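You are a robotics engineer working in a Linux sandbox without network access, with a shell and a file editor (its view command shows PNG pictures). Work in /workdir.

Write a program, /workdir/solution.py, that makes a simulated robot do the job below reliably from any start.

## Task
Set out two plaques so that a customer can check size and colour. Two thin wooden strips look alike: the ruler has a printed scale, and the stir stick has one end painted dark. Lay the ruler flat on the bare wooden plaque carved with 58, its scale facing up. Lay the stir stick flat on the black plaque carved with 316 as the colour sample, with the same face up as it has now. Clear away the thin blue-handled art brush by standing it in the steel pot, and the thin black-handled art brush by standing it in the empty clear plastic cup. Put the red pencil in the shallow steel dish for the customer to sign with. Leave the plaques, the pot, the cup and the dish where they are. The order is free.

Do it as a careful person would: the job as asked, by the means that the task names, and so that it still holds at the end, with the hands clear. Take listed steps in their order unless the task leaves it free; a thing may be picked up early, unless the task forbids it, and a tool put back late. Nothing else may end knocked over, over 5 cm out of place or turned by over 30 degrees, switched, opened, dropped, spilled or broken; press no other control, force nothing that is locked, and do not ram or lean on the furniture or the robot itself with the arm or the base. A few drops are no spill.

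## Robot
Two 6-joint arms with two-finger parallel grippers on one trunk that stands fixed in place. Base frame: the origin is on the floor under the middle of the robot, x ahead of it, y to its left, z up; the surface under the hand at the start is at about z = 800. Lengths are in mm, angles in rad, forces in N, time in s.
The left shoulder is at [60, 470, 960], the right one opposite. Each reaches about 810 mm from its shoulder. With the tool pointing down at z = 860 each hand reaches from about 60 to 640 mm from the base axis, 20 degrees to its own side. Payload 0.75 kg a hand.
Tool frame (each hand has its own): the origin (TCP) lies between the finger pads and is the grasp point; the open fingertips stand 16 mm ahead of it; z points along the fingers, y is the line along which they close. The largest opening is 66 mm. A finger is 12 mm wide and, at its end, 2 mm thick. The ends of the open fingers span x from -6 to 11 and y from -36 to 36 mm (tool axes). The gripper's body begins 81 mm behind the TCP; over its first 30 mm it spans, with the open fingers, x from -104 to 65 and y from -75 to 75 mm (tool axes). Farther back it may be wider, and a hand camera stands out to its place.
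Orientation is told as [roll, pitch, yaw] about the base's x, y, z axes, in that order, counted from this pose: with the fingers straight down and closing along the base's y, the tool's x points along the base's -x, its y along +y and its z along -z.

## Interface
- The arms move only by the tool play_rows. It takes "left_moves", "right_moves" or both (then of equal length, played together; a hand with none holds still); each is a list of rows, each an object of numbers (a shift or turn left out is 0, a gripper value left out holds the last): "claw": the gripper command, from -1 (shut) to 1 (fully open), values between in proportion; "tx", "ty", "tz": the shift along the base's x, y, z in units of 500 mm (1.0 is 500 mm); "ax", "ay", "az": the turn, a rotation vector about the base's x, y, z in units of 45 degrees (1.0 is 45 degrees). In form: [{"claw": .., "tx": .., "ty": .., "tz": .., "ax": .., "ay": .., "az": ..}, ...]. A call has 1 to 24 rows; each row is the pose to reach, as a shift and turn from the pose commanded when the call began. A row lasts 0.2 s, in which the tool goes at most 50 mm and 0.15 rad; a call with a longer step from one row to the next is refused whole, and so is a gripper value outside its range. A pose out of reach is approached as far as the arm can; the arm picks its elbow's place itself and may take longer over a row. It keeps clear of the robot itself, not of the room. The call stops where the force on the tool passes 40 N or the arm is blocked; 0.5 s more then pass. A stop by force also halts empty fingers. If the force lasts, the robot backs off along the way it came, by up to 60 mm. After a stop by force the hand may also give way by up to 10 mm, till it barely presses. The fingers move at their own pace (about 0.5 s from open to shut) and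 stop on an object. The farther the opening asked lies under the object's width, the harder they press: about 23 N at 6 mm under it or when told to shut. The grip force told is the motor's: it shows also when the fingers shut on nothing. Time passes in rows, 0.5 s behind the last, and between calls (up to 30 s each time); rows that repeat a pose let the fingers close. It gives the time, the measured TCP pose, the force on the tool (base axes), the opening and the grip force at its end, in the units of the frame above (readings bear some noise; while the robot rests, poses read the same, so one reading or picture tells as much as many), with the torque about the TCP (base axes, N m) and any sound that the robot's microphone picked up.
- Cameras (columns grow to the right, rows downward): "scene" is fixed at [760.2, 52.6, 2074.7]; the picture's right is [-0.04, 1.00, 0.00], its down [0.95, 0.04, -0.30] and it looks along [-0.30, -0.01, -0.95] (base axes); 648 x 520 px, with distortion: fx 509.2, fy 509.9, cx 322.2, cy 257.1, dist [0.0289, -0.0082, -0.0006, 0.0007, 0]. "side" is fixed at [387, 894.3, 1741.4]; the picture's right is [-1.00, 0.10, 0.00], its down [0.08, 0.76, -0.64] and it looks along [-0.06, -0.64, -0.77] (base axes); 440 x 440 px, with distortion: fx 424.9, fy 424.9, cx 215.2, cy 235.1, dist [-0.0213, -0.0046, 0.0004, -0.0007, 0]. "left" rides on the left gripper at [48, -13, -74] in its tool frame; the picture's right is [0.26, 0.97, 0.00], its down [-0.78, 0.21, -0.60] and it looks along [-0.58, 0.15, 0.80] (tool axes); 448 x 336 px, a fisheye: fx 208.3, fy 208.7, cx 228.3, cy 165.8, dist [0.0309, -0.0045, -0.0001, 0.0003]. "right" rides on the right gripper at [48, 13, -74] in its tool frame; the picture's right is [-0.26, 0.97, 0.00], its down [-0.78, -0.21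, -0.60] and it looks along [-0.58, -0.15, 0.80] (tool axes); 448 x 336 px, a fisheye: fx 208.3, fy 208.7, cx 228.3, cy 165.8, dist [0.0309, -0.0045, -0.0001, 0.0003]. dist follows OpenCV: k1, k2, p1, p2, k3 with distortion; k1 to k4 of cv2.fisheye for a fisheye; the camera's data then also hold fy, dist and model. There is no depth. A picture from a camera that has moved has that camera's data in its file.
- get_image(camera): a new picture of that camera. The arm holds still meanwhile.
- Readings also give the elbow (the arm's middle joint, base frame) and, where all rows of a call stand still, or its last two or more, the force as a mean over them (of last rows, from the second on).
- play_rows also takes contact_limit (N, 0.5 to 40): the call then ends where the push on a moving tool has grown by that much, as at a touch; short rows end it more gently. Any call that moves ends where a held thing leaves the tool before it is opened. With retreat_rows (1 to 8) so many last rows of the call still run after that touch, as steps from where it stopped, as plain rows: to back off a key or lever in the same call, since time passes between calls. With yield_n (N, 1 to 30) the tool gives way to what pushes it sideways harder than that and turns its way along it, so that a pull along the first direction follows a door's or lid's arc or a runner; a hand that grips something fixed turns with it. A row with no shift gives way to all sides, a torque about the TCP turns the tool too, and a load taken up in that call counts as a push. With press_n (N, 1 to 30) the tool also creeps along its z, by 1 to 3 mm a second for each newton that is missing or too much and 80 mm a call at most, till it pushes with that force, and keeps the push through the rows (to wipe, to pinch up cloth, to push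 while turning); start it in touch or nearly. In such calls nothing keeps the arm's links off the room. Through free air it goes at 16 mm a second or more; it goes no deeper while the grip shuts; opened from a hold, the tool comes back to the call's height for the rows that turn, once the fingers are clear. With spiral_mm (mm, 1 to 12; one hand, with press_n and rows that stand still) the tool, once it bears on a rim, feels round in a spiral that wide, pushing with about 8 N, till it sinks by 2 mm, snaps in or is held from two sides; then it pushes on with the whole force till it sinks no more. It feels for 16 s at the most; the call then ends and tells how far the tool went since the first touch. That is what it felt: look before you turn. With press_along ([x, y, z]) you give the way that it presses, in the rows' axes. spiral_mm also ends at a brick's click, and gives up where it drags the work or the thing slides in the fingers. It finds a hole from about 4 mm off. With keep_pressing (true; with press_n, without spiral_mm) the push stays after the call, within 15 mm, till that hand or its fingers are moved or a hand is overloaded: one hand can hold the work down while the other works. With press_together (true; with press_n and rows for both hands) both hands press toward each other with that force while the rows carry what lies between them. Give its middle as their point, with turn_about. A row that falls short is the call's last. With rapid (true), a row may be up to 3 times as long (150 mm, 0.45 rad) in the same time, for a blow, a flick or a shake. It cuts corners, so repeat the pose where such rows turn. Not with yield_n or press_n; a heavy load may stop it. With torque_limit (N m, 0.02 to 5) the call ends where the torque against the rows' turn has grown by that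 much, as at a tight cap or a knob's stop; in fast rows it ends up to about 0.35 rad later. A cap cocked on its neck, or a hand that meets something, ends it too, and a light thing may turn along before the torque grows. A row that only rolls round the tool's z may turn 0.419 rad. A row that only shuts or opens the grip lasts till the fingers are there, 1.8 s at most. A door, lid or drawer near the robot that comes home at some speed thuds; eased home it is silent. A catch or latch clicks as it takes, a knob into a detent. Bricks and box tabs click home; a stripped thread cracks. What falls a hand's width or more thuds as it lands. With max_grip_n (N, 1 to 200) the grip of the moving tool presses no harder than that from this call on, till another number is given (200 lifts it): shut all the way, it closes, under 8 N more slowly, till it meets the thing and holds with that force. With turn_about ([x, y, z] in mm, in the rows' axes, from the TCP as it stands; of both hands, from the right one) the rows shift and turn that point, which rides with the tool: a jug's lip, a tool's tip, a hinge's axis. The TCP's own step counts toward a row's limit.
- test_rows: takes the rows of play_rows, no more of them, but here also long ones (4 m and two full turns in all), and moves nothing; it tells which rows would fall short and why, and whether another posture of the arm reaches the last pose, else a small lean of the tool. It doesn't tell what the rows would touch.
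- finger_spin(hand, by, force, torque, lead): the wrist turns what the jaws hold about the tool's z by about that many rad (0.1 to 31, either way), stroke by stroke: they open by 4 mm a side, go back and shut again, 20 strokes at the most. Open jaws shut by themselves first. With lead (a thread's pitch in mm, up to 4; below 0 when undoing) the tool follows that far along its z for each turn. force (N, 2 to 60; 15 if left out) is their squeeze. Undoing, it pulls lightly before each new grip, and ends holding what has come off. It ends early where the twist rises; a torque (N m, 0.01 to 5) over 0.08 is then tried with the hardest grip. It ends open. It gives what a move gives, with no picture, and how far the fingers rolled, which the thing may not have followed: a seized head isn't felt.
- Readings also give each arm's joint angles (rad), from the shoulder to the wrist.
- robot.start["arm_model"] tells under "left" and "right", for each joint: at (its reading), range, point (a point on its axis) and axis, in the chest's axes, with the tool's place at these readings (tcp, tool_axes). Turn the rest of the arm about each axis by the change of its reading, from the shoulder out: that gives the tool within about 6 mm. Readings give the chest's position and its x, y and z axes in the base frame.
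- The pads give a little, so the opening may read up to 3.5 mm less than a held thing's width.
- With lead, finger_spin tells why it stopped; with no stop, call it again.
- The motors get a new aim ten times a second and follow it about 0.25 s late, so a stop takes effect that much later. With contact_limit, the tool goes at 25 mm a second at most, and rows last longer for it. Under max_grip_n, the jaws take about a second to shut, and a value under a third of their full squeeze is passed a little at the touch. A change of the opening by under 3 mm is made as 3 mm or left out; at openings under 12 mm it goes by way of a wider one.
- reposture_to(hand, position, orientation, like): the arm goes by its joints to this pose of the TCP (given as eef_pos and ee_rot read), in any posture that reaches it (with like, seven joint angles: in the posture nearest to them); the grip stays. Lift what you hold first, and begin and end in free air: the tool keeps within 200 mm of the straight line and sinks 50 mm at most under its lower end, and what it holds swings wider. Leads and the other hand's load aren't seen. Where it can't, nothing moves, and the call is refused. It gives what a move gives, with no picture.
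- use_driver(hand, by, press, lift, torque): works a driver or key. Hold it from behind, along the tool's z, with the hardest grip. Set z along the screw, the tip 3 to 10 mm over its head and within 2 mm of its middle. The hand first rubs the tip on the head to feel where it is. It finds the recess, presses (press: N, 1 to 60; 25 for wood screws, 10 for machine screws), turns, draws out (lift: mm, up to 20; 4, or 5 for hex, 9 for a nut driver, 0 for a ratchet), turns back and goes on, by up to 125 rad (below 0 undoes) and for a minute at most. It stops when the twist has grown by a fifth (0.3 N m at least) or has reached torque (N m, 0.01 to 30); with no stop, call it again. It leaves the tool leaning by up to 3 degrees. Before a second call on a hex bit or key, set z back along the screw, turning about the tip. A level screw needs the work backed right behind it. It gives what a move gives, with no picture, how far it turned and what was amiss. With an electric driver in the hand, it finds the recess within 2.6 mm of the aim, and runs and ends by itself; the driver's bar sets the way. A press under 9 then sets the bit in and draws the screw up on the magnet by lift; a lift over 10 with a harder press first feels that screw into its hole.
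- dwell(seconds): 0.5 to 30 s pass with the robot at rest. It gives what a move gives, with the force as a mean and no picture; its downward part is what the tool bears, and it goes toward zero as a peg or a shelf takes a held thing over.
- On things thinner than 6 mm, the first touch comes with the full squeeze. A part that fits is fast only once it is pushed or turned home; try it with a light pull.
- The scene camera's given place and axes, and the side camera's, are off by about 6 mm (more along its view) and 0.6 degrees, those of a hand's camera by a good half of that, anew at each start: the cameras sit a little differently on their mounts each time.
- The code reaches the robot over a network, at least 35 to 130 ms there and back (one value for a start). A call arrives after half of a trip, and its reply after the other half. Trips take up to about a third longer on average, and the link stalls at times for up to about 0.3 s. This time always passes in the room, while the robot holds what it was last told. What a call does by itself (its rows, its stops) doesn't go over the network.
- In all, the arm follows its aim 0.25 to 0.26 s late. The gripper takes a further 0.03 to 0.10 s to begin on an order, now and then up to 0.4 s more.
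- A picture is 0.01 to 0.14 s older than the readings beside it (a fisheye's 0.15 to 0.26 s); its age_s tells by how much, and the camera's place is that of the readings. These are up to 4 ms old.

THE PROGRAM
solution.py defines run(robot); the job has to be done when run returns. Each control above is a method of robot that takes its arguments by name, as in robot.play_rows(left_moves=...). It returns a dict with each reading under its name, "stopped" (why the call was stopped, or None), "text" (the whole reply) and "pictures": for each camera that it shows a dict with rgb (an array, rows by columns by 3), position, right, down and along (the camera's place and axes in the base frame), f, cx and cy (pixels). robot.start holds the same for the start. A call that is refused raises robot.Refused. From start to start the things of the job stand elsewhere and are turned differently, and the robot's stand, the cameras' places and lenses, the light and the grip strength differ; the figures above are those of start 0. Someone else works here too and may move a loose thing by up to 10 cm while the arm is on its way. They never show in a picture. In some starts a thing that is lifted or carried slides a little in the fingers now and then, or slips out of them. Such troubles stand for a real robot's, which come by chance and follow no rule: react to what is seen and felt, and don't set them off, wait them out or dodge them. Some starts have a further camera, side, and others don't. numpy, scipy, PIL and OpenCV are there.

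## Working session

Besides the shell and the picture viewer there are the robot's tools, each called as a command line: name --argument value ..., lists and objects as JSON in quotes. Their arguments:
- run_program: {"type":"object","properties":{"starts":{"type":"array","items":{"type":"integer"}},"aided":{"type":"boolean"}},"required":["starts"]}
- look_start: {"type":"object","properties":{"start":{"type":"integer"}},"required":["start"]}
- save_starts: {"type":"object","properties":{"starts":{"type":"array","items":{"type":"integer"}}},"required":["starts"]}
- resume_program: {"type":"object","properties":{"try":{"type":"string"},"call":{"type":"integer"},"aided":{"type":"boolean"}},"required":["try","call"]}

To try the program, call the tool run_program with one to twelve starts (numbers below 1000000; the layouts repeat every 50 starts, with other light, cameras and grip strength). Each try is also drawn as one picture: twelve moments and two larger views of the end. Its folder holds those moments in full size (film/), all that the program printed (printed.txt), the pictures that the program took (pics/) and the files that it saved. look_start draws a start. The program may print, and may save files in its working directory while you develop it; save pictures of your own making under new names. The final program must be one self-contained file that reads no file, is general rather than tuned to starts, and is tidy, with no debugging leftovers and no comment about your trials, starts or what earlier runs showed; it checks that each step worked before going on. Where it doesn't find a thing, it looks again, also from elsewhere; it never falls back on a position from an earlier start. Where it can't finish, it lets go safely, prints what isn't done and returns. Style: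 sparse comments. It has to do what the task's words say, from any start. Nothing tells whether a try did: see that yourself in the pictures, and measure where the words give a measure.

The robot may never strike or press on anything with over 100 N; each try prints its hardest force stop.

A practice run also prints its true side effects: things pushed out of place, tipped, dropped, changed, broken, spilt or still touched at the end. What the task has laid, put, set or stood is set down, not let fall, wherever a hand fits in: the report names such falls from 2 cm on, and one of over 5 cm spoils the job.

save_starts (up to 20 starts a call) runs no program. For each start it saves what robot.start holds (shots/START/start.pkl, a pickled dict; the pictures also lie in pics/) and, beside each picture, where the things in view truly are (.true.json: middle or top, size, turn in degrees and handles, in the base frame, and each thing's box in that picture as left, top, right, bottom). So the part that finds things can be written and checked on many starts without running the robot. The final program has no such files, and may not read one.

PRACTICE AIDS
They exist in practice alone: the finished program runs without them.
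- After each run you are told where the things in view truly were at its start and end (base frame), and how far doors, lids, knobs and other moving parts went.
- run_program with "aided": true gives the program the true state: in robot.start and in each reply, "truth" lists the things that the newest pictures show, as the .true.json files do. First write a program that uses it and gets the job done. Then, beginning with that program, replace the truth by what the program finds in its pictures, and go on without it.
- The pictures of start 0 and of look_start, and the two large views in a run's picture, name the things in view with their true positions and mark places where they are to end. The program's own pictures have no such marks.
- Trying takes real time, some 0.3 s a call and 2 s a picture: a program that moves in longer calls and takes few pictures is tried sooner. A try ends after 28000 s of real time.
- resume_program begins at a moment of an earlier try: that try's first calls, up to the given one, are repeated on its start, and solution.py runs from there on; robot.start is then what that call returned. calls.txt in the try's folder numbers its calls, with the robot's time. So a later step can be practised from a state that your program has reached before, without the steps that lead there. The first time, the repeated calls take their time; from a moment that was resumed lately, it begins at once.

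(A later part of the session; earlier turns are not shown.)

run_program --starts '[5000,5001,5002,5003,5004,5005,5006,5007,5008,5009,5010,5011]'

```text
start 5000: the program ran to its end; ended at 229 s after 143 calls; force stops 0; side effects: none; picture: runs/056_start5000/film.png
truly, at the start (base frame, mm): ruler middle [437.0, -365.0, 801.0], turned -98.0 degrees; bare plaque middle [672.0, -346.0, 809.0], turned -94.0 degrees; stir stick middle [470.0, 190.0, 802.0], turned -90.0 degrees; black plaque middle [610.0, 160.0, 809.0], turned -90.0 degrees; art brush middle [410.0, 179.0, 805.0], turned 110.0 degrees; brush pot middle [466.0, -4.0, 852.0], turned 87.0 degrees; art brush middle [333.0, -352.0, 805.0], turned -101.0 degrees; mixing cup middle [348.0, -134.0, 843.0], turned -67.0 degrees; pencil middle [320.0, 133.0, 804.0], turned 72.0 degrees; steel parts dish middle [372.0, 522.0, 820.0], turned 50.0 degrees
truly, at the end (base frame, mm): ruler middle [661.0, -360.0, 821.0], turned -94.0 degrees; bare plaque middle [672.0, -346.0, 809.0], turned -94.0 degrees; stir stick middle [600.0, 187.0, 821.0], turned -90.0 degrees; black plaque middle [610.0, 161.0, 809.0], turned -90.0 degrees; art brush middle [491.0, -11.0, 899.0], turned -16.0 degrees; brush pot middle [466.0, -4.0, 852.0], turned 87.0 degrees; art brush middle [366.0, -170.0, 890.0], turned -64.0 degrees; mixing cup middle [347.0, -133.0, 843.0], turned -67.0 degrees; pencil middle [353.0, 556.0, 834.0], turned 119.0 degrees; steel parts dish middle [372.0, 522.0, 820.0], turned 50.0 degrees
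truly, parts that move: right table drawer slides from 0 (shut) to 320 (open) mm: 0 at the start, 0 to 0 on the way, 0 at the end; middle table drawer slides from 0 (shut) to 320 (open) mm: 0 at the start, 0 to 0 on the way, 0 at the end

start 5001: the program ran to its end; ended at 210 s after 137 calls; force stops 0; side effects: none; picture: runs/056_start5001/film.png
truly, at the start (base frame, mm): ruler middle [392.0, -379.0, 801.0], turned -91.0 degrees; bare plaque middle [625.0, -351.0, 809.0], turned 80.0 degrees; stir stick middle [436.0, 154.0, 802.0], turned -92.0 degrees; black plaque middle [560.0, 160.0, 809.0], turned -90.0 degrees; art brush middle [274.0, 302.0, 805.0], turned 100.0 degrees; brush pot middle [437.0, -78.0, 852.0], turned 82.0 degrees; art brush middle [285.0, -327.0, 805.0], turned -113.0 degrees; mixing cup middle [309.0, -94.0, 843.0], turned 126.0 degrees; pencil middle [306.0, 145.0, 804.0], turned 0.0 degrees; steel parts dish middle [430.0, 591.0, 820.0], turned 45.0 degrees
truly, at the end (base frame, mm): ruler middle [615.0, -345.0, 821.0], turned -100.0 degrees; bare plaque middle [625.0, -351.0, 809.0], turned 80.0 degrees; stir stick middle [562.0, 160.0, 821.0], turned -90.0 degrees; black plaque middle [560.0, 160.0, 809.0], turned -90.0 degrees; art brush middle [438.0, -104.0, 899.0], turned -90.0 degrees; brush pot middle [437.0, -78.0, 852.0], turned 82.0 degrees; art brush middle [333.0, -127.0, 890.0], turned -54.0 degrees; mixing cup middle [309.0, -94.0, 843.0], turned 126.0 degrees; pencil middle [423.0, 555.0, 833.0], turned 75.0 degrees; steel parts dish middle [430.0, 591.0, 820.0], turned 45.0 degrees

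start 5002: the program ran to its end; ended at 256 s after 156 calls; force stops 0; side effects: none; picture: runs/056_start5002/film.png
truly, at the start (base frame, mm): ruler middle [470.0, -370.0, 801.0], turned -90.0 degrees; bare plaque middle [604.0, -397.0, 809.0], turned 95.0 degrees; stir stick middle [470.0, 140.0, 802.0], turned -90.0 degrees; black plaque middle [610.0, 110.0, 809.0], turned -90.0 degrees; art brush middle [386.0, 316.0, 805.0], turned 80.0 degrees; brush pot middle [500.0, -110.0, 852.0], turned -90.0 degrees; art brush middle [383.0, -545.0, 805.0], turned 105.0 degrees; mixing cup middle [347.0, -189.0, 843.0], turned -9.0 degrees; pencil middle [395.0, -30.0, 804.0], turned -58.0 degrees; steel parts dish middle [439.0, 521.0, 820.0], turned -95.0 degrees; right table drawer middle [510.0, -255.0, 701.0], slid to 0.0 (shut 0.0, open 320.0)
truly, at the end (base frame, mm): ruler middle [604.0, -395.0, 821.0], turned -85.0 degrees; bare plaque middle [604.0, -397.0, 809.0], turned 95.0 degrees; stir stick middle [599.0, 132.0, 821.0], turned -90.0 degrees; black plaque middle [610.0, 110.0, 809.0], turned -90.0 degrees; art brush middle [526.0, -116.0, 899.0], turned -13.0 degrees; brush pot middle [500.0, -110.0, 852.0], turned -90.0 degrees; art brush middle [307.0, -183.0, 890.0], turned 171.0 degrees; mixing cup middle [348.0, -189.0, 843.0], turned -9.0 degrees; pencil middle [403.0, 518.0, 833.0], turned 1.0 degrees; steel parts dish middle [439.0, 521.0, 820.0], turned -95.0 degrees
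truly, parts that move: right table drawer slides from 0 (shut) to 320 (open) mm: 0 at the start, 0 to 0 on the way, 0 at the end; middle table drawer slides from 0 (shut) to 320 (open) mm: 0 at the start, 0 to 0 on the way, 0 at the end

start 5003: the program ran to its end; ended at 224 s after 143 calls; force stops 1, the hardest at 40 N; side effects: none; picture: runs/056_start5003/film.png
truly, at the start (base frame, mm): ruler middle [420.0, -320.0, 801.0], turned -90.0 degrees; bare plaque middle [523.0, -400.0, 809.0], turned -89.0 degrees; stir stick middle [420.0, 190.0, 802.0], turned -90.0 degrees; black plaque middle [560.0, 161.0, 809.0], turned -90.0 degrees; art brush middle [298.0, 327.0, 805.0], turned -50.0 degrees; brush pot middle [450.0, -60.0, 852.0], turned -90.0 degrees; art brush middle [271.0, -353.0, 805.0], turned -72.0 degrees; mixing cup middle [333.0, -169.0, 843.0], turned 104.0 degrees; pencil middle [315.0, -16.0, 804.0], turned 20.0 degrees; steel parts dish middle [355.0, 544.0, 820.0], turned 76.0 degrees
truly, at the end (base frame, mm): ruler middle [524.0, -397.0, 821.0], turned -89.0 degrees; bare plaque middle [523.0, -400.0, 809.0], turned -89.0 degrees; stir stick middle [554.0, 164.0, 821.0], turned -90.0 degrees; black plaque middle [560.0, 161.0, 809.0], turned -90.0 degrees; art brush middle [471.0, -77.0, 899.0], turned -34.0 degrees; brush pot middle [450.0, -60.0, 852.0], turned -90.0 degrees; art brush middle [341.0, -209.0, 890.0], turned -77.0 degrees; mixing cup middle [333.0, -168.0, 843.0], turned 104.0 degrees; pencil middle [324.0, 514.0, 834.0], turned 45.0 degrees; steel parts dish middle [355.0, 544.0, 820.0], turned 76.0 degrees
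Trying again: the pencil is not where it was.

start 5004: the program ran to its end; ended at 268 s after 166 calls; force stops 0; side effects: none; picture: runs/056_start5004/film.png
truly, at the start (base frame, mm): ruler middle [420.0, -370.0, 801.0], turned -90.0 degrees; bare plaque middle [590.0, -432.0, 809.0], turned 101.0 degrees; stir stick middle [444.0, 107.0, 802.0], turned -93.0 degrees; black plaque middle [560.0, 111.0, 809.0], turned -90.0 degrees; art brush middle [279.0, 216.0, 805.0], turned -63.0 degrees; brush pot middle [440.0, -145.0, 852.0], turned -1.0 degrees; art brush middle [298.0, -467.0, 805.0], turned 125.0 degrees; mixing cup middle [286.0, -192.0, 843.0], turned 141.0 degrees; pencil middle [373.0, -1.0, 804.0], turned 63.0 degrees; steel parts dish middle [451.0, 517.0, 820.0], turned -133.0 degrees
truly, at the end (base frame, mm): ruler middle [591.0, -432.0, 822.0], turned -79.0 degrees; bare plaque middle [590.0, -432.0, 809.0], turned 101.0 degrees; stir stick middle [551.0, 124.0, 821.0], turned -90.0 degrees; black plaque middle [560.0, 111.0, 809.0], turned -90.0 degrees; art brush middle [457.0, -165.0, 899.0], turned -45.0 degrees; brush pot middle [440.0, -145.0, 852.0], turned -1.0 degrees; art brush middle [253.0, -167.0, 890.0], turned 144.0 degrees; mixing cup middle [286.0, -192.0, 843.0], turned 141.0 degrees; pencil middle [430.0, 552.0, 834.0], turned 120.0 degrees; steel parts dish middle [451.0, 517.0, 820.0], turned -133.0 degrees
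Trying again: the pencil is not where it was.

start 5005: the program ran to its end; ended at 238 s after 153 calls; force stops 0; side effects: none; picture: runs/056_start5005/film.png
truly, at the start (base frame, mm): ruler middle [420.0, -420.0, 801.0], turned -90.0 degrees; bare plaque middle [616.0, -455.0, 809.0], turned 83.0 degrees; stir stick middle [420.0, 90.0, 802.0], turned -90.0 degrees; black plaque middle [565.0, 38.0, 809.0], turned -86.0 degrees; art brush middle [287.0, 184.0, 805.0], turned -61.0 degrees; brush pot middle [421.0, -122.0, 852.0], turned -62.0 degrees; art brush middle [312.0, -415.0, 805.0], turned 106.0 degrees; mixing cup middle [290.0, -194.0, 843.0], turned 124.0 degrees; pencil middle [309.0, 6.0, 804.0], turned -32.0 degrees; steel parts dish middle [413.0, 456.0, 820.0], turned -53.0 degrees
truly, at the end (base frame, mm): ruler middle [617.0, -452.0, 821.0], turned -97.0 degrees; bare plaque middle [616.0, -455.0, 809.0], turned 83.0 degrees; stir stick middle [555.0, 59.0, 821.0], turned -86.0 degrees; black plaque middle [565.0, 38.0, 809.0], turned -86.0 degrees; art brush middle [442.0, -138.0, 899.0], turned -35.0 degrees; brush pot middle [421.0, -122.0, 852.0], turned -62.0 degrees; art brush middle [250.0, -184.0, 891.0], turned 165.0 degrees; mixing cup middle [290.0, -194.0, 843.0], turned 124.0 degrees; pencil middle [379.0, 437.0, 833.0], turned 30.0 degrees; steel parts dish middle [413.0, 456.0, 820.0], turned -53.0 degrees

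start 5006: the program ran to its end; ended at 208 s after 127 calls; force stops 0; side effects: none; picture: runs/056_start5006/film.png
truly, at the start (base frame, mm): ruler middle [471.0, -521.0, 801.0], turned -98.0 degrees; bare plaque middle [622.0, -430.0, 809.0], turned 85.0 degrees; stir stick middle [470.0, 90.0, 802.0], turned -90.0 degrees; black plaque middle [610.0, 60.0, 809.0], turned -90.0 degrees; art brush middle [436.0, 83.0, 805.0], turned -87.0 degrees; brush pot middle [500.0, -160.0, 852.0], turned -90.0 degrees; art brush middle [335.0, -545.0, 805.0], turned -60.0 degrees; mixing cup middle [386.0, -258.0, 843.0], turned 64.0 degrees; pencil middle [361.0, -105.0, 804.0], turned 144.0 degrees; steel parts dish middle [525.0, 375.0, 820.0], turned 97.0 degrees
truly, at the end (base frame, mm): ruler middle [622.0, -429.0, 821.0], turned -95.0 degrees; bare plaque middle [622.0, -430.0, 809.0], turned 85.0 degrees; stir stick middle [602.0, 84.0, 821.0], turned -90.0 degrees; black plaque middle [610.0, 60.0, 809.0], turned -90.0 degrees; art brush middle [526.0, -159.0, 899.0], turned 1.0 degrees; brush pot middle [500.0, -160.0, 852.0], turned -90.0 degrees; art brush middle [385.0, -299.0, 890.0], turned -91.0 degrees; mixing cup middle [386.0, -257.0, 843.0], turned 64.0 degrees; pencil middle [487.0, 365.0, 834.0], turned -165.0 degrees; steel parts dish middle [525.0, 375.0, 820.0], turned 97.0 degrees
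truly, parts that move: right table drawer slides from 0 (shut) to 320 (open) mm: 0 at the start, 0 to 0 on the way, 0 at the end; middle table drawer slides from 0 (shut) to 320 (open) mm: 0 at the start, 0 to 0 on the way, 0 at the end

start 5007: the program ran to its end; ended at 248 s after 165 calls; force stops 0; side effects: none; picture: runs/056_start5007/film.png
truly, at the start (base frame, mm): ruler middle [420.0, -420.0, 801.0], turned -90.0 degrees; bare plaque middle [567.0, -428.0, 809.0], turned -78.0 degrees; stir stick middle [420.0, 90.0, 802.0], turned -90.0 degrees; black plaque middle [560.0, 60.0, 809.0], turned -90.0 degrees; art brush middle [339.0, 248.0, 805.0], turned -84.0 degrees; brush pot middle [426.0, -121.0, 852.0], turned 168.0 degrees; art brush middle [362.0, -460.0, 805.0], turned 93.0 degrees; mixing cup middle [335.0, -254.0, 843.0], turned -65.0 degrees; pencil middle [321.0, 13.0, 804.0], turned 99.0 degrees; steel parts dish middle [466.0, 416.0, 820.0], turned -85.0 degrees
truly, at the end (base frame, mm): ruler middle [565.0, -420.0, 821.0], turned -77.0 degrees; bare plaque middle [567.0, -428.0, 809.0], turned -78.0 degrees; stir stick middle [552.0, 91.0, 821.0], turned -90.0 degrees; black plaque middle [560.0, 60.0, 809.0], turned -90.0 degrees; art brush middle [447.0, -138.0, 899.0], turned -35.0 degrees; brush pot middle [426.0, -121.0, 852.0], turned 168.0 degrees; art brush middle [295.0, -244.0, 890.0], turned 166.0 degrees; mixing cup middle [335.0, -254.0, 843.0], turned -65.0 degrees; pencil middle [432.0, 438.0, 834.0], turned 150.0 degrees; steel parts dish middle [466.0, 416.0, 820.0], turned -85.0 degrees

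start 5008: the program ran to its end; ended at 247 s after 154 calls; force stops 0; side effects: none; picture: runs/056_start5008/film.png
truly, at the start (base frame, mm): ruler middle [433.0, -404.0, 801.0], turned -90.0 degrees; bare plaque middle [558.0, -408.0, 809.0], turned 87.0 degrees; stir stick middle [406.0, 99.0, 802.0], turned -100.0 degrees; black plaque middle [560.0, 60.0, 809.0], turned -90.0 degrees; art brush middle [325.0, 268.0, 805.0], turned -100.0 degrees; brush pot middle [430.0, -123.0, 852.0], turned -167.0 degrees; art brush middle [306.0, -498.0, 805.0], turned 50.0 degrees; mixing cup middle [330.0, -265.0, 843.0], turned 115.0 degrees; pencil middle [261.0, -60.0, 804.0], turned 79.0 degrees; steel parts dish middle [467.0, 493.0, 820.0], turned 120.0 degrees
truly, at the end (base frame, mm): ruler middle [557.0, -411.0, 821.0], turned -93.0 degrees; bare plaque middle [558.0, -408.0, 809.0], turned 87.0 degrees; stir stick middle [550.0, 75.0, 821.0], turned -90.0 degrees; black plaque middle [560.0, 60.0, 809.0], turned -90.0 degrees; art brush middle [451.0, -140.0, 899.0], turned -35.0 degrees; brush pot middle [430.0, -123.0, 852.0], turned -167.0 degrees; art brush middle [290.0, -273.0, 890.0], turned -167.0 degrees; mixing cup middle [330.0, -265.0, 843.0], turned 115.0 degrees; pencil middle [435.0, 511.0, 834.0], turned 149.0 degrees; steel parts dish middle [467.0, 493.0, 820.0], turned 120.0 degrees

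start 5009: the program ran to its end; ended at 223 s after 136 calls; force stops 0; side effects: none; picture: runs/056_start5009/film.png
truly, at the start (base frame, mm): ruler middle [517.0, -290.0, 801.0], turned -105.0 degrees; bare plaque middle [711.0, -324.0, 809.0], turned -86.0 degrees; stir stick middle [470.0, 190.0, 802.0], turned -90.0 degrees; black plaque middle [610.0, 160.0, 809.0], turned -90.0 degrees; art brush middle [386.0, 299.0, 805.0], turned 116.0 degrees; brush pot middle [478.0, -22.0, 852.0], turned -164.0 degrees; art brush middle [348.0, -350.0, 805.0], turned 123.0 degrees; mixing cup middle [383.0, -170.0, 843.0], turned -57.0 degrees; pencil middle [323.0, 96.0, 804.0], turned 75.0 degrees; steel parts dish middle [383.0, 523.0, 820.0], turned 106.0 degrees
truly, at the end (base frame, mm): ruler middle [693.0, -347.0, 821.0], turned -86.0 degrees; bare plaque middle [711.0, -324.0, 809.0], turned -86.0 degrees; stir stick middle [601.0, 187.0, 821.0], turned 91.0 degrees; black plaque middle [610.0, 160.0, 809.0], turned -90.0 degrees; art brush middle [504.0, -27.0, 899.0], turned -10.0 degrees; brush pot middle [478.0, -22.0, 852.0], turned -164.0 degrees; art brush middle [343.0, -160.0, 891.0], turned 165.0 degrees; mixing cup middle [383.0, -170.0, 843.0], turned -57.0 degrees; pencil middle [357.0, 548.0, 833.0], turned 133.0 degrees; steel parts dish middle [383.0, 523.0, 820.0], turned 106.0 degrees
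truly, parts that move: right table drawer slides from 0 (shut) to 320 (open) mm: 0 at the start, 0 to 0 on the way, 0 at the end; middle table drawer slides from 0 (shut) to 320 (open) mm: 0 at the start, 0 to 0 on the way, 0 at the end

start 5010: the program ran to its end; ended at 223 s after 152 calls; force stops 0; side effects: none; picture: runs/056_start5010/film.png
truly, at the start (base frame, mm): ruler middle [420.0, -320.0, 801.0], turned -90.0 degrees; bare plaque middle [539.0, -408.0, 809.0], turned 88.0 degrees; stir stick middle [420.0, 190.0, 802.0], turned -90.0 degrees; black plaque middle [560.0, 160.0, 809.0], turned -90.0 degrees; art brush middle [338.0, 251.0, 805.0], turned -86.0 degrees; brush pot middle [434.0, -42.0, 852.0], turned 13.0 degrees; art brush middle [373.0, -335.0, 805.0], turned -81.0 degrees; mixing cup middle [282.0, -110.0, 843.0], turned 163.0 degrees; pencil middle [276.0, 138.0, 804.0], turned -92.0 degrees; steel parts dish middle [374.0, 500.0, 820.0], turned 135.0 degrees
truly, at the end (base frame, mm): ruler middle [539.0, -410.0, 821.0], turned -92.0 degrees; bare plaque middle [539.0, -408.0, 809.0], turned 88.0 degrees; stir stick middle [564.0, 160.0, 821.0], turned -90.0 degrees; black plaque middle [560.0, 160.0, 809.0], turned -90.0 degrees; art brush middle [442.0, -67.0, 899.0], turned -74.0 degrees; brush pot middle [434.0, -42.0, 852.0], turned 13.0 degrees; art brush middle [299.0, -147.0, 890.0], turned -64.0 degrees; mixing cup middle [281.0, -109.0, 843.0], turned 163.0 degrees; pencil middle [338.0, 520.0, 834.0], turned -30.0 degrees; steel parts dish middle [374.0, 500.0, 820.0], turned 135.0 degrees
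Trying again: the blue brush is not where it was.

start 5011: the program ran to its end; ended at 235 s after 145 calls; force stops 0; side effects: none; picture: runs/056_start5011/film.png
truly, at the start (base frame, mm): ruler middle [470.0, -370.0, 801.0], turned -90.0 degrees; bare plaque middle [660.0, -429.0, 809.0], turned -98.0 degrees; stir stick middle [470.0, 140.0, 802.0], turned -90.0 degrees; black plaque middle [606.0, 69.0, 809.0], turned -91.0 degrees; art brush middle [375.0, 283.0, 805.0], turned -97.0 degrees; brush pot middle [463.0, -75.0, 852.0], turned -21.0 degrees; art brush middle [345.0, -440.0, 805.0], turned -52.0 degrees; mixing cup middle [364.0, -232.0, 843.0], turned 97.0 degrees; pencil middle [393.0, 68.0, 804.0], turned 89.0 degrees; steel parts dish middle [408.0, 506.0, 820.0], turned -102.0 degrees
truly, at the end (base frame, mm): ruler middle [650.0, -425.0, 821.0], turned -98.0 degrees; bare plaque middle [660.0, -429.0, 809.0], turned -98.0 degrees; stir stick middle [589.0, 90.0, 821.0], turned -91.0 degrees; black plaque middle [606.0, 69.0, 809.0], turned -91.0 degrees; art brush middle [488.0, -86.0, 899.0], turned -25.0 degrees; brush pot middle [463.0, -75.0, 852.0], turned -21.0 degrees; art brush middle [367.0, -273.0, 890.0], turned -89.0 degrees; mixing cup middle [364.0, -232.0, 843.0], turned 97.0 degrees; pencil middle [374.0, 523.0, 833.0], turned 150.0 degrees; steel parts dish middle [408.0, 506.0, 820.0], turned -102.0 degrees
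truly, parts that move: right table drawer slides from 0 (shut) to 320 (open) mm: 0 at the start, 0 to 0 on the way, 0 at the end; middle table drawer slides from 0 (shut) to 320 (open) mm: 0 at the start, 0 to 0 on the way, 0 at the end
Trying again: the blue brush is not where it was.
```

```bash
cd /workdir; export OMP_NUM_THREADS=1; cat dev/ends.py; python dev/ends.py $(cd runs; ls -d 056_start*); python -c "
from PIL import Image; print(Image.open('view/ends.png').size)"
```

```text
import sys,glob,json,cv2,numpy as np
sys.path.insert(0,'/workdir/dev')
from sol import View,vectors
def top(f,cell=2.0):
    c=json.load(open(f[:-4]+'.json')); c['rgb']=cv2.imread(f); v=View(c)
    x,y=np.meshgrid(np.arange(170,800,cell),np.arange(-680,680,cell),indexing='ij')
    return np.clip(v.colours(v.project(vectors(x,y,820))),0,255).astype(np.uint8)
out=[]
for a in sys.argv[1:]:
    f=a if a.endswith('.png') else sorted(glob.glob(f'/workdir/runs/{a}/pics/*_scene.png'))[-1]
    im=top(f); cv2.putText(im,f.split('/')[-3][4:]+' '+f.split('/')[-1][:3],(4,16),0,.6,(0,255,255),2); out.append(im)
out+=[out[0]*0]*(len(out)%2)
cv2.imwrite('/workdir/view/ends.png',np.vstack([np.hstack(out[i:i+2]) for i in range(0,len(out),2)]))
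(1360, 1890)
```

View /workdir/view/ends.png

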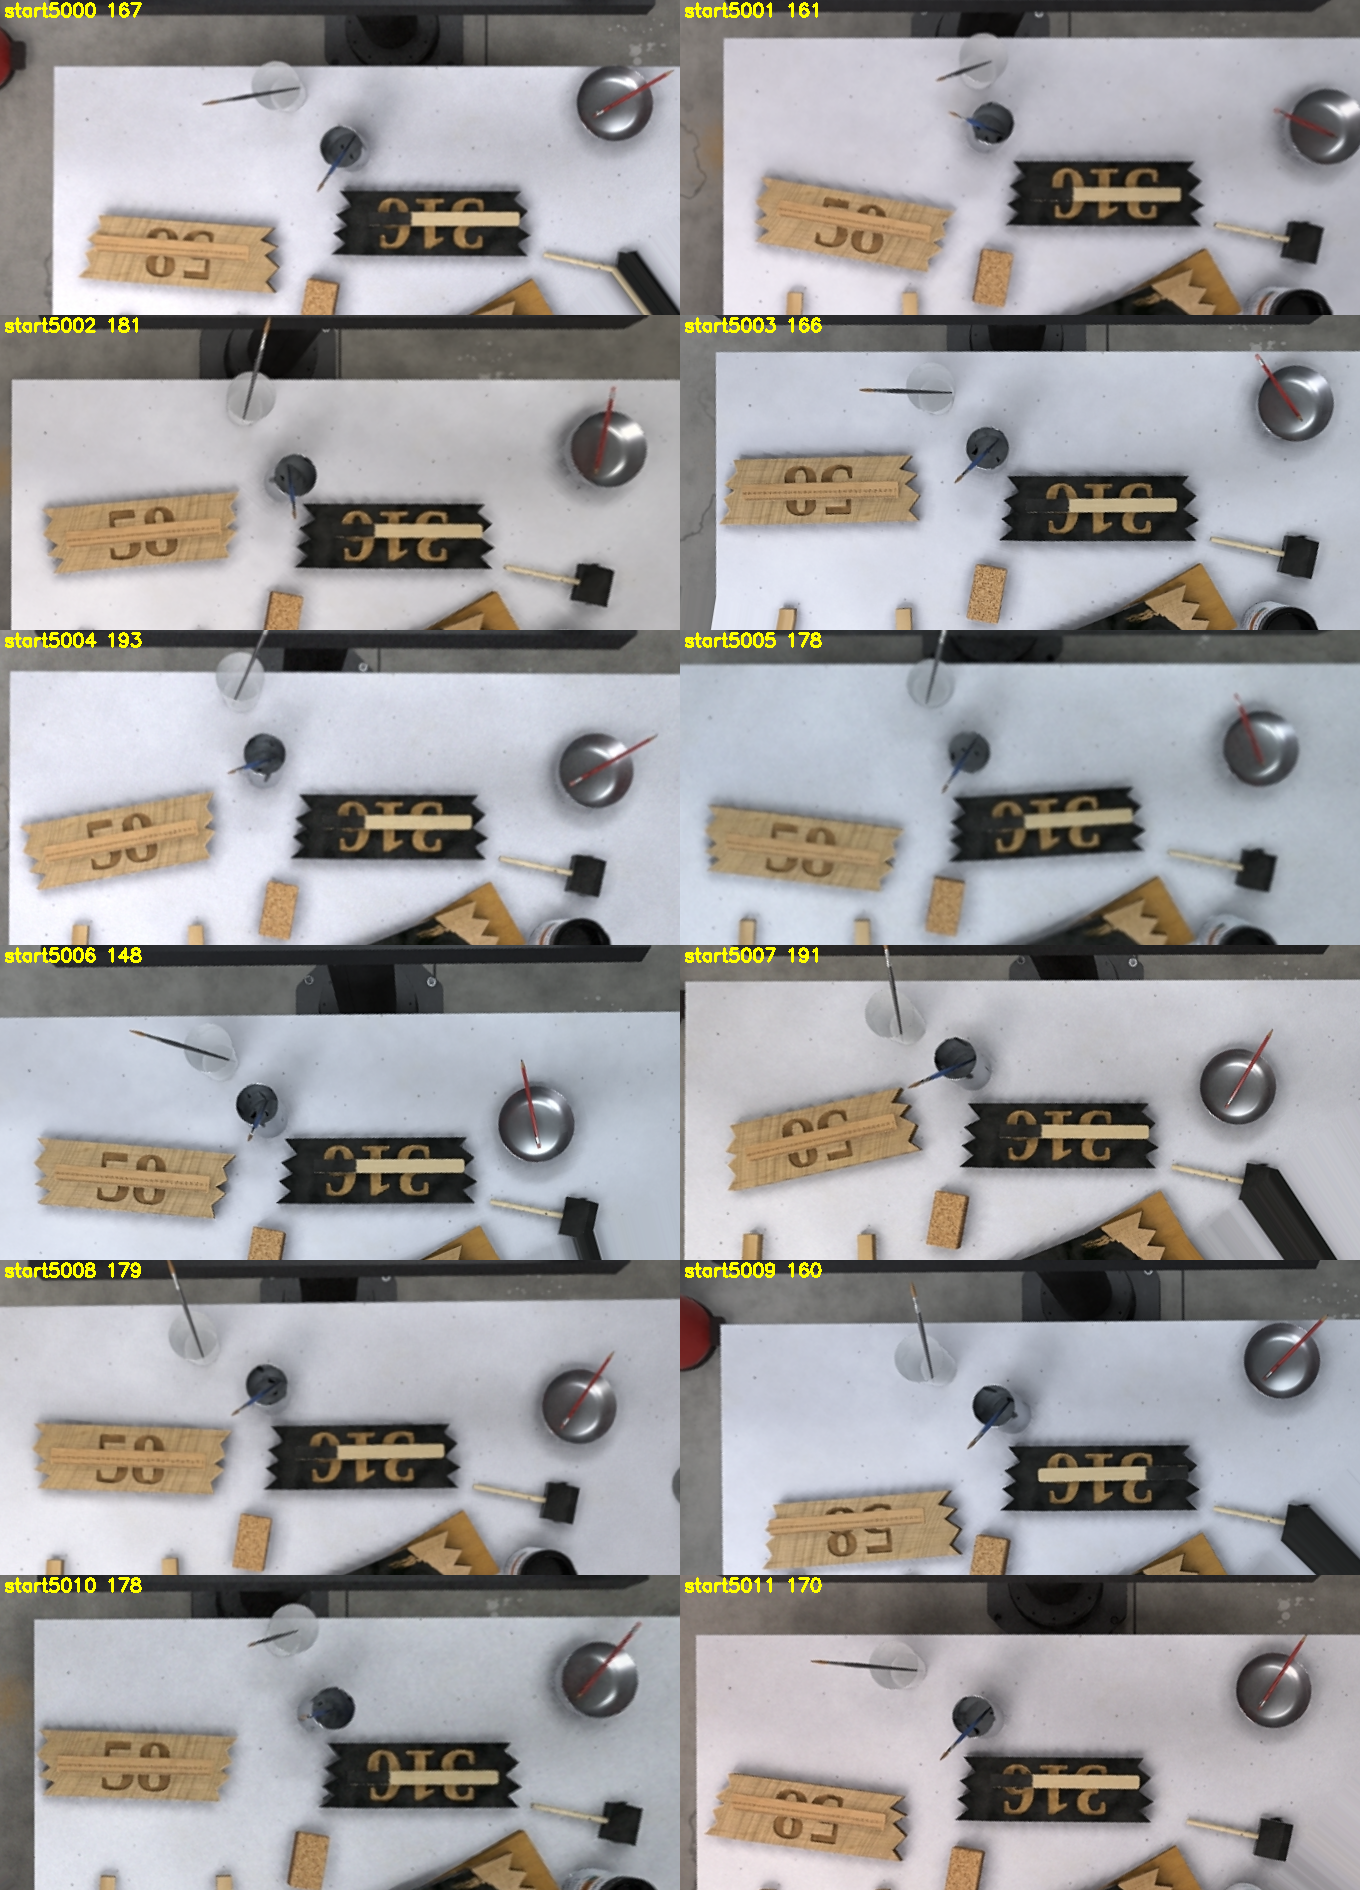

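run_program --starts '[5012,5013,5014,5015,5016,5017,5018,5019,5020,5021,5022,5023]'

```text
start 5012: the program ran to its end; ended at 253 s after 172 calls; force stops 0; side effects: none; picture: runs/057_start5012/film.png
truly, at the start (base frame, mm): ruler middle [449.0, -343.0, 801.0], turned 87.0 degrees; bare plaque middle [574.0, -330.0, 809.0], turned 93.0 degrees; stir stick middle [420.0, 140.0, 802.0], turned -90.0 degrees; black plaque middle [560.0, 111.0, 809.0], turned -90.0 degrees; art brush middle [335.0, 320.0, 805.0], turned 95.0 degrees; brush pot middle [429.0, -99.0, 852.0], turned -1.0 degrees; art brush middle [319.0, -436.0, 805.0], turned -63.0 degrees; mixing cup middle [308.0, -167.0, 843.0], turned 161.0 degrees; pencil middle [283.0, 84.0, 804.0], turned -52.0 degrees; steel parts dish middle [476.0, 474.0, 820.0], turned -111.0 degrees
truly, at the end (base frame, mm): ruler middle [573.0, -331.0, 821.0], turned 92.0 degrees; bare plaque middle [574.0, -330.0, 809.0], turned 93.0 degrees; stir stick middle [552.0, 114.0, 821.0], turned -90.0 degrees; black plaque middle [560.0, 111.0, 809.0], turned -90.0 degrees; art brush middle [453.0, -110.0, 899.0], turned -26.0 degrees; brush pot middle [429.0, -99.0, 852.0], turned -1.0 degrees; art brush middle [310.0, -207.0, 890.0], turned -91.0 degrees; mixing cup middle [308.0, -166.0, 843.0], turned 161.0 degrees; pencil middle [438.0, 462.0, 834.0], turned 16.0 degrees; steel parts dish middle [476.0, 474.0, 820.0], turned -111.0 degrees
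Trying again: the ruler is not where it was.
Trying again: the black brush has shifted in the fingers.

start 5013: the program ran to its end; ended at 306 s after 195 calls; force stops 0; side effects: none; picture: runs/057_start5013/film.png
truly, at the start (base frame, mm): ruler middle [420.0, -420.0, 801.0], turned -90.0 degrees; bare plaque middle [624.0, -457.0, 809.0], turned -96.0 degrees; stir stick middle [420.0, 90.0, 802.0], turned -90.0 degrees; black plaque middle [560.0, 60.0, 809.0], turned -90.0 degrees; art brush middle [356.0, 114.0, 805.0], turned 100.0 degrees; brush pot middle [471.0, -209.0, 852.0], turned -117.0 degrees; art brush middle [304.0, -413.0, 805.0], turned -67.0 degrees; mixing cup middle [315.0, -234.0, 843.0], turned 99.0 degrees; pencil middle [273.0, -71.0, 804.0], turned 83.0 degrees; steel parts dish middle [480.0, 412.0, 820.0], turned 175.0 degrees
truly, at the end (base frame, mm): ruler middle [625.0, -451.0, 821.0], turned -96.0 degrees; bare plaque middle [624.0, -457.0, 809.0], turned -96.0 degrees; stir stick middle [552.0, 86.0, 821.0], turned -90.0 degrees; black plaque middle [560.0, 60.0, 809.0], turned -90.0 degrees; art brush middle [460.0, -185.0, 899.0], turned 116.0 degrees; brush pot middle [471.0, -209.0, 852.0], turned -117.0 degrees; art brush middle [315.0, -274.0, 891.0], turned -90.0 degrees; mixing cup middle [315.0, -233.0, 843.0], turned 99.0 degrees; pencil middle [453.0, 439.0, 834.0], turned 134.0 degrees; steel parts dish middle [480.0, 412.0, 820.0], turned 175.0 degrees
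Trying again: the cup is not where it was.

start 5014: the program ran to its end; ended at 197 s after 130 calls; force stops 0; side effects: none; picture: runs/057_start5014/film.png
truly, at the start (base frame, mm): ruler middle [420.0, -320.0, 801.0], turned -90.0 degrees; bare plaque middle [554.0, -323.0, 809.0], turned 100.0 degrees; stir stick middle [379.0, 218.0, 802.0], turned 93.0 degrees; black plaque middle [554.0, 132.0, 809.0], turned -91.0 degrees; art brush middle [340.0, 280.0, 805.0], turned -90.0 degrees; brush pot middle [378.0, -18.0, 852.0], turned 176.0 degrees; art brush middle [339.0, -382.0, 805.0], turned 112.0 degrees; mixing cup middle [307.0, -158.0, 843.0], turned -59.0 degrees; pencil middle [302.0, 170.0, 804.0], turned -78.0 degrees; steel parts dish middle [468.0, 468.0, 820.0], turned 172.0 degrees
truly, at the end (base frame, mm): ruler middle [556.0, -328.0, 821.0], turned -80.0 degrees; bare plaque middle [554.0, -323.0, 809.0], turned 100.0 degrees; stir stick middle [553.0, 134.0, 821.0], turned -91.0 degrees; black plaque middle [554.0, 132.0, 809.0], turned -91.0 degrees; art brush middle [370.0, -43.0, 899.0], turned -107.0 degrees; brush pot middle [378.0, -18.0, 852.0], turned 176.0 degrees; art brush middle [298.0, -118.0, 890.0], turned 103.0 degrees; mixing cup middle [307.0, -159.0, 843.0], turned -59.0 degrees; pencil middle [437.0, 488.0, 833.0], turned -31.0 degrees; steel parts dish middle [468.0, 468.0, 820.0], turned 172.0 degrees

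start 5015: the program ran to its end; ended at 232 s after 156 calls; force stops 1, the hardest at 40 N; side effects: none; picture: runs/057_start5015/film.png
truly, at the start (base frame, mm): ruler middle [445.0, -435.0, 801.0], turned -83.0 degrees; bare plaque middle [560.0, -400.0, 809.0], turned -90.0 degrees; stir stick middle [420.0, 90.0, 802.0], turned -90.0 degrees; black plaque middle [560.0, 60.0, 809.0], turned -90.0 degrees; art brush middle [319.0, 258.0, 805.0], turned 0.0 degrees; brush pot middle [422.0, -127.0, 852.0], turned 79.0 degrees; art brush middle [320.0, -408.0, 805.0], turned 64.0 degrees; mixing cup middle [289.0, -210.0, 843.0], turned 36.0 degrees; pencil middle [334.0, 23.0, 804.0], turned -69.0 degrees; steel parts dish middle [472.0, 500.0, 820.0], turned 111.0 degrees
truly, at the end (base frame, mm): ruler middle [560.0, -402.0, 821.0], turned -90.0 degrees; bare plaque middle [560.0, -400.0, 809.0], turned -90.0 degrees; stir stick middle [548.0, 86.0, 821.0], turned -90.0 degrees; black plaque middle [560.0, 61.0, 809.0], turned -90.0 degrees; art brush middle [444.0, -140.0, 899.0], turned -27.0 degrees; brush pot middle [422.0, -127.0, 852.0], turned 79.0 degrees; art brush middle [250.0, -199.0, 890.0], turned 165.0 degrees; mixing cup middle [290.0, -210.0, 843.0], turned 36.0 degrees; pencil middle [433.0, 502.0, 834.0], turned 0.0 degrees; steel parts dish middle [472.0, 500.0, 820.0], turned 111.0 degrees

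start 5016: the program ran to its end; ended at 213 s after 140 calls; force stops 1, the hardest at 40 N; side effects: none; picture: runs/057_start5016/film.png
truly, at the start (base frame, mm): ruler middle [377.0, -378.0, 801.0], turned -90.0 degrees; bare plaque middle [514.0, -384.0, 809.0], turned 94.0 degrees; stir stick middle [392.0, 126.0, 802.0], turned 95.0 degrees; black plaque middle [510.0, 110.0, 809.0], turned -90.0 degrees; art brush middle [222.0, 259.0, 805.0], turned 89.0 degrees; brush pot middle [400.0, -110.0, 852.0], turned -90.0 degrees; art brush middle [302.0, -449.0, 805.0], turned 106.0 degrees; mixing cup middle [264.0, -130.0, 843.0], turned 129.0 degrees; pencil middle [265.0, 38.0, 804.0], turned -139.0 degrees; steel parts dish middle [310.0, 477.0, 820.0], turned -83.0 degrees
truly, at the end (base frame, mm): ruler middle [513.0, -390.0, 821.0], turned -86.0 degrees; bare plaque middle [514.0, -384.0, 809.0], turned 94.0 degrees; stir stick middle [511.0, 117.0, 821.0], turned 91.0 degrees; black plaque middle [510.0, 111.0, 809.0], turned -90.0 degrees; art brush middle [399.0, -136.0, 899.0], turned -91.0 degrees; brush pot middle [400.0, -110.0, 852.0], turned -90.0 degrees; art brush middle [288.0, -163.0, 890.0], turned -56.0 degrees; mixing cup middle [264.0, -130.0, 843.0], turned 129.0 degrees; pencil middle [278.0, 496.0, 833.0], turned -31.0 degrees; steel parts dish middle [310.0, 477.0, 820.0], turned -83.0 degrees

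start 5017: the program ran to its end; ended at 204 s after 133 calls; force stops 0; side effects: none; picture: runs/057_start5017/film.png
truly, at the start (base frame, mm): ruler middle [445.0, -355.0, 801.0], turned -92.0 degrees; bare plaque middle [645.0, -325.0, 809.0], turned -97.0 degrees; stir stick middle [438.0, 200.0, 802.0], turned -93.0 degrees; black plaque middle [560.0, 160.0, 809.0], turned -90.0 degrees; art brush middle [326.0, 322.0, 805.0], turned 94.0 degrees; brush pot middle [434.0, -49.0, 852.0], turned 82.0 degrees; art brush middle [376.0, -480.0, 805.0], turned 89.0 degrees; mixing cup middle [277.0, -150.0, 843.0], turned -6.0 degrees; pencil middle [350.0, 90.0, 804.0], turned 62.0 degrees; steel parts dish middle [476.0, 554.0, 820.0], turned 175.0 degrees
truly, at the end (base frame, mm): ruler middle [642.0, -331.0, 821.0], turned -97.0 degrees; bare plaque middle [645.0, -325.0, 809.0], turned -97.0 degrees; stir stick middle [551.0, 160.0, 821.0], turned -90.0 degrees; black plaque middle [560.0, 160.0, 809.0], turned -90.0 degrees; art brush middle [459.0, -57.0, 899.0], turned -16.0 degrees; brush pot middle [434.0, -49.0, 852.0], turned 82.0 degrees; art brush middle [236.0, -144.0, 890.0], turned 175.0 degrees; mixing cup middle [277.0, -150.0, 843.0], turned -6.0 degrees; pencil middle [454.0, 589.0, 834.0], turned 121.0 degrees; steel parts dish middle [476.0, 554.0, 820.0], turned 175.0 degrees

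start 5018: the program ran to its end; ended at 270 s after 158 calls; force stops 0; side effects: none; picture: runs/057_start5018/film.png
truly, at the start (base frame, mm): ruler middle [424.0, -439.0, 801.0], turned -90.0 degrees; bare plaque middle [624.0, -440.0, 809.0], turned -91.0 degrees; stir stick middle [446.0, 54.0, 802.0], turned 84.0 degrees; black plaque middle [560.0, 110.0, 809.0], turned -90.0 degrees; art brush middle [305.0, 203.0, 805.0], turned 51.0 degrees; brush pot middle [446.0, -183.0, 852.0], turned -15.0 degrees; art brush middle [400.0, -477.0, 805.0], turned -90.0 degrees; mixing cup middle [326.0, -225.0, 843.0], turned 13.0 degrees; pencil middle [284.0, -16.0, 804.0], turned 81.0 degrees; steel parts dish middle [408.0, 485.0, 820.0], turned 29.0 degrees
truly, at the end (base frame, mm): ruler middle [614.0, -449.0, 821.0], turned -91.0 degrees; bare plaque middle [624.0, -440.0, 809.0], turned -91.0 degrees; stir stick middle [562.0, 106.0, 821.0], turned 90.0 degrees; black plaque middle [560.0, 110.0, 809.0], turned -90.0 degrees; art brush middle [456.0, -208.0, 899.0], turned -63.0 degrees; brush pot middle [446.0, -183.0, 852.0], turned -15.0 degrees; art brush middle [327.0, -267.0, 890.0], turned -89.0 degrees; mixing cup middle [326.0, -225.0, 843.0], turned 13.0 degrees; pencil middle [376.0, 500.0, 833.0], turned 150.0 degrees; steel parts dish middle [408.0, 485.0, 820.0], turned 29.0 degrees
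Trying again: the ruler is not where it was.

start 5019: the program ran to its end; ended at 288 s after 185 calls; force stops 0; side effects: none; picture: runs/057_start5019/film.png
truly, at the start (base frame, mm): ruler middle [462.0, -414.0, 801.0], turned -100.0 degrees; bare plaque middle [610.0, -350.0, 809.0], turned -90.0 degrees; stir stick middle [484.0, 102.0, 802.0], turned -94.0 degrees; black plaque middle [610.0, 111.0, 809.0], turned -90.0 degrees; art brush middle [353.0, 304.0, 805.0], turned -98.0 degrees; brush pot middle [500.0, -110.0, 852.0], turned -90.0 degrees; art brush middle [324.0, -446.0, 805.0], turned 80.0 degrees; mixing cup middle [347.0, -161.0, 843.0], turned 92.0 degrees; pencil middle [388.0, -26.0, 804.0], turned 52.0 degrees; steel parts dish middle [501.0, 477.0, 820.0], turned 63.0 degrees
truly, at the end (base frame, mm): ruler middle [611.0, -349.0, 821.0], turned -90.0 degrees; bare plaque middle [610.0, -350.0, 809.0], turned -90.0 degrees; stir stick middle [603.0, 128.0, 821.0], turned -90.0 degrees; black plaque middle [609.0, 111.0, 809.0], turned -90.0 degrees; art brush middle [526.0, -116.0, 899.0], turned -14.0 degrees; brush pot middle [500.0, -110.0, 852.0], turned -90.0 degrees; art brush middle [306.0, -160.0, 891.0], turned -178.0 degrees; mixing cup middle [347.0, -161.0, 843.0], turned 92.0 degrees; pencil middle [490.0, 518.0, 835.0], turned 105.0 degrees; steel parts dish middle [501.0, 477.0, 820.0], turned 63.0 degrees
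truly, parts that move: right table drawer slides from 0 (shut) to 320 (open) mm: 0 at the start, 0 to 0 on the way, 0 at the end; middle table drawer slides from 0 (shut) to 320 (open) mm: 0 at the start, 0 to 0 on the way, 0 at the end
Trying again: the pencil has shifted in the fingers.

start 5020: the program ran to its end; ended at 250 s after 166 calls; force stops 0; side effects: none; picture: runs/057_start5020/film.png
truly, at the start (base frame, mm): ruler middle [420.0, -370.0, 801.0], turned -90.0 degrees; bare plaque middle [562.0, -450.0, 809.0], turned -88.0 degrees; stir stick middle [452.0, 141.0, 802.0], turned -90.0 degrees; black plaque middle [560.0, 111.0, 809.0], turned -90.0 degrees; art brush middle [314.0, 241.0, 805.0], turned 94.0 degrees; brush pot middle [473.0, -166.0, 852.0], turned 83.0 degrees; art brush middle [300.0, -395.0, 805.0], turned 86.0 degrees; mixing cup middle [296.0, -185.0, 843.0], turned -108.0 degrees; pencil middle [386.0, -68.0, 804.0], turned -180.0 degrees; steel parts dish middle [482.0, 460.0, 820.0], turned -175.0 degrees
truly, at the end (base frame, mm): ruler middle [561.0, -437.0, 821.0], turned -88.0 degrees; bare plaque middle [562.0, -450.0, 809.0], turned -88.0 degrees; stir stick middle [553.0, 131.0, 821.0], turned -90.0 degrees; black plaque middle [560.0, 111.0, 809.0], turned -90.0 degrees; art brush middle [495.0, -181.0, 899.0], turned -30.0 degrees; brush pot middle [473.0, -166.0, 852.0], turned 83.0 degrees; art brush middle [257.0, -196.0, 890.0], turned -164.0 degrees; mixing cup middle [297.0, -185.0, 843.0], turned -108.0 degrees; pencil middle [457.0, 435.0, 833.0], turned -135.0 degrees; steel parts dish middle [482.0, 460.0, 820.0], turned -175.0 degrees
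Trying again: the pencil is not where it was.

start 5021: the program ran to its end; ended at 205 s after 142 calls; force stops 0; side effects: none; picture: runs/057_start5021/film.png
truly, at the start (base frame, mm): ruler middle [411.0, -338.0, 801.0], turned -82.0 degrees; bare plaque middle [610.0, -460.0, 809.0], turned 88.0 degrees; stir stick middle [446.0, 112.0, 802.0], turned 90.0 degrees; black plaque middle [560.0, 110.0, 809.0], turned -90.0 degrees; art brush middle [306.0, 273.0, 805.0], turned 136.0 degrees; brush pot middle [403.0, -96.0, 852.0], turned 90.0 degrees; art brush middle [298.0, -519.0, 805.0], turned 118.0 degrees; mixing cup middle [294.0, -216.0, 843.0], turned 66.0 degrees; pencil middle [301.0, -17.0, 804.0], turned 76.0 degrees; steel parts dish middle [353.0, 476.0, 820.0], turned 86.0 degrees
truly, at the end (base frame, mm): ruler middle [611.0, -455.0, 821.0], turned -92.0 degrees; bare plaque middle [610.0, -460.0, 809.0], turned 88.0 degrees; stir stick middle [555.0, 133.0, 821.0], turned 90.0 degrees; black plaque middle [560.0, 110.0, 809.0], turned -90.0 degrees; art brush middle [426.0, -109.0, 899.0], turned -31.0 degrees; brush pot middle [403.0, -96.0, 852.0], turned 90.0 degrees; art brush middle [253.0, -215.0, 890.0], turned 177.0 degrees; mixing cup middle [294.0, -216.0, 843.0], turned 67.0 degrees; pencil middle [322.0, 493.0, 833.0], turned 150.0 degrees; steel parts dish middle [353.0, 476.0, 820.0], turned 86.0 degrees

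start 5022: the program ran to its end; ended at 210 s after 141 calls; force stops 0; side effects: none; picture: runs/057_start5022/film.png
truly, at the start (base frame, mm): ruler middle [413.0, -424.0, 801.0], turned 89.0 degrees; bare plaque middle [538.0, -381.0, 809.0], turned 97.0 degrees; stir stick middle [450.0, 123.0, 802.0], turned 89.0 degrees; black plaque middle [560.0, 110.0, 809.0], turned -90.0 degrees; art brush middle [262.0, 146.0, 805.0], turned 83.0 degrees; brush pot middle [424.0, -97.0, 852.0], turned 0.0 degrees; art brush middle [299.0, -504.0, 805.0], turned 132.0 degrees; mixing cup middle [309.0, -242.0, 843.0], turned 115.0 degrees; pencil middle [293.0, -79.0, 804.0], turned -139.0 degrees; steel parts dish middle [408.0, 463.0, 820.0], turned -177.0 degrees
truly, at the end (base frame, mm): ruler middle [539.0, -387.0, 821.0], turned 97.0 degrees; bare plaque middle [538.0, -381.0, 809.0], turned 97.0 degrees; stir stick middle [552.0, 132.0, 821.0], turned 90.0 degrees; black plaque middle [560.0, 110.0, 809.0], turned -90.0 degrees; art brush middle [448.0, -109.0, 899.0], turned -29.0 degrees; brush pot middle [424.0, -97.0, 852.0], turned 0.0 degrees; art brush middle [268.0, -241.0, 891.0], turned -180.0 degrees; mixing cup middle [309.0, -242.0, 843.0], turned 115.0 degrees; pencil middle [405.0, 500.0, 833.0], turned -90.0 degrees; steel parts dish middle [408.0, 463.0, 820.0], turned -177.0 degrees

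start 5023: the program ran to its end; ended at 222 s after 143 calls; force stops 0; side effects: none; picture: runs/057_start5023/film.png
truly, at the start (base frame, mm): ruler middle [420.0, -370.0, 801.0], turned -90.0 degrees; bare plaque middle [590.0, -377.0, 809.0], turned 93.0 degrees; stir stick middle [420.0, 140.0, 802.0], turned -90.0 degrees; black plaque middle [560.0, 111.0, 809.0], turned -90.0 degrees; art brush middle [273.0, 265.0, 805.0], turned -71.0 degrees; brush pot middle [410.0, -112.0, 852.0], turned 117.0 degrees; art brush middle [317.0, -422.0, 805.0], turned -52.0 degrees; mixing cup middle [275.0, -147.0, 843.0], turned 178.0 degrees; pencil middle [311.0, 19.0, 804.0], turned -1.0 degrees; steel parts dish middle [459.0, 461.0, 820.0], turned 1.0 degrees
truly, at the end (base frame, mm): ruler middle [590.0, -377.0, 822.0], turned -87.0 degrees; bare plaque middle [590.0, -377.0, 809.0], turned 93.0 degrees; stir stick middle [551.0, 131.0, 821.0], turned -90.0 degrees; black plaque middle [560.0, 111.0, 809.0], turned -90.0 degrees; art brush middle [411.0, -138.0, 899.0], turned -88.0 degrees; brush pot middle [410.0, -112.0, 852.0], turned 117.0 degrees; art brush middle [282.0, -188.0, 890.0], turned -79.0 degrees; mixing cup middle [275.0, -147.0, 843.0], turned 178.0 degrees; pencil middle [437.0, 433.0, 832.0], turned 59.0 degrees; steel parts dish middle [459.0, 461.0, 820.0], turned 1.0 degrees
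Trying again: the ruler is not where it was.
```

```bash
cd /workdir; export OMP_NUM_THREADS=1; python dev/ends.py $(cd runs; ls -d 057_start*)
```

```text
(no output)
```

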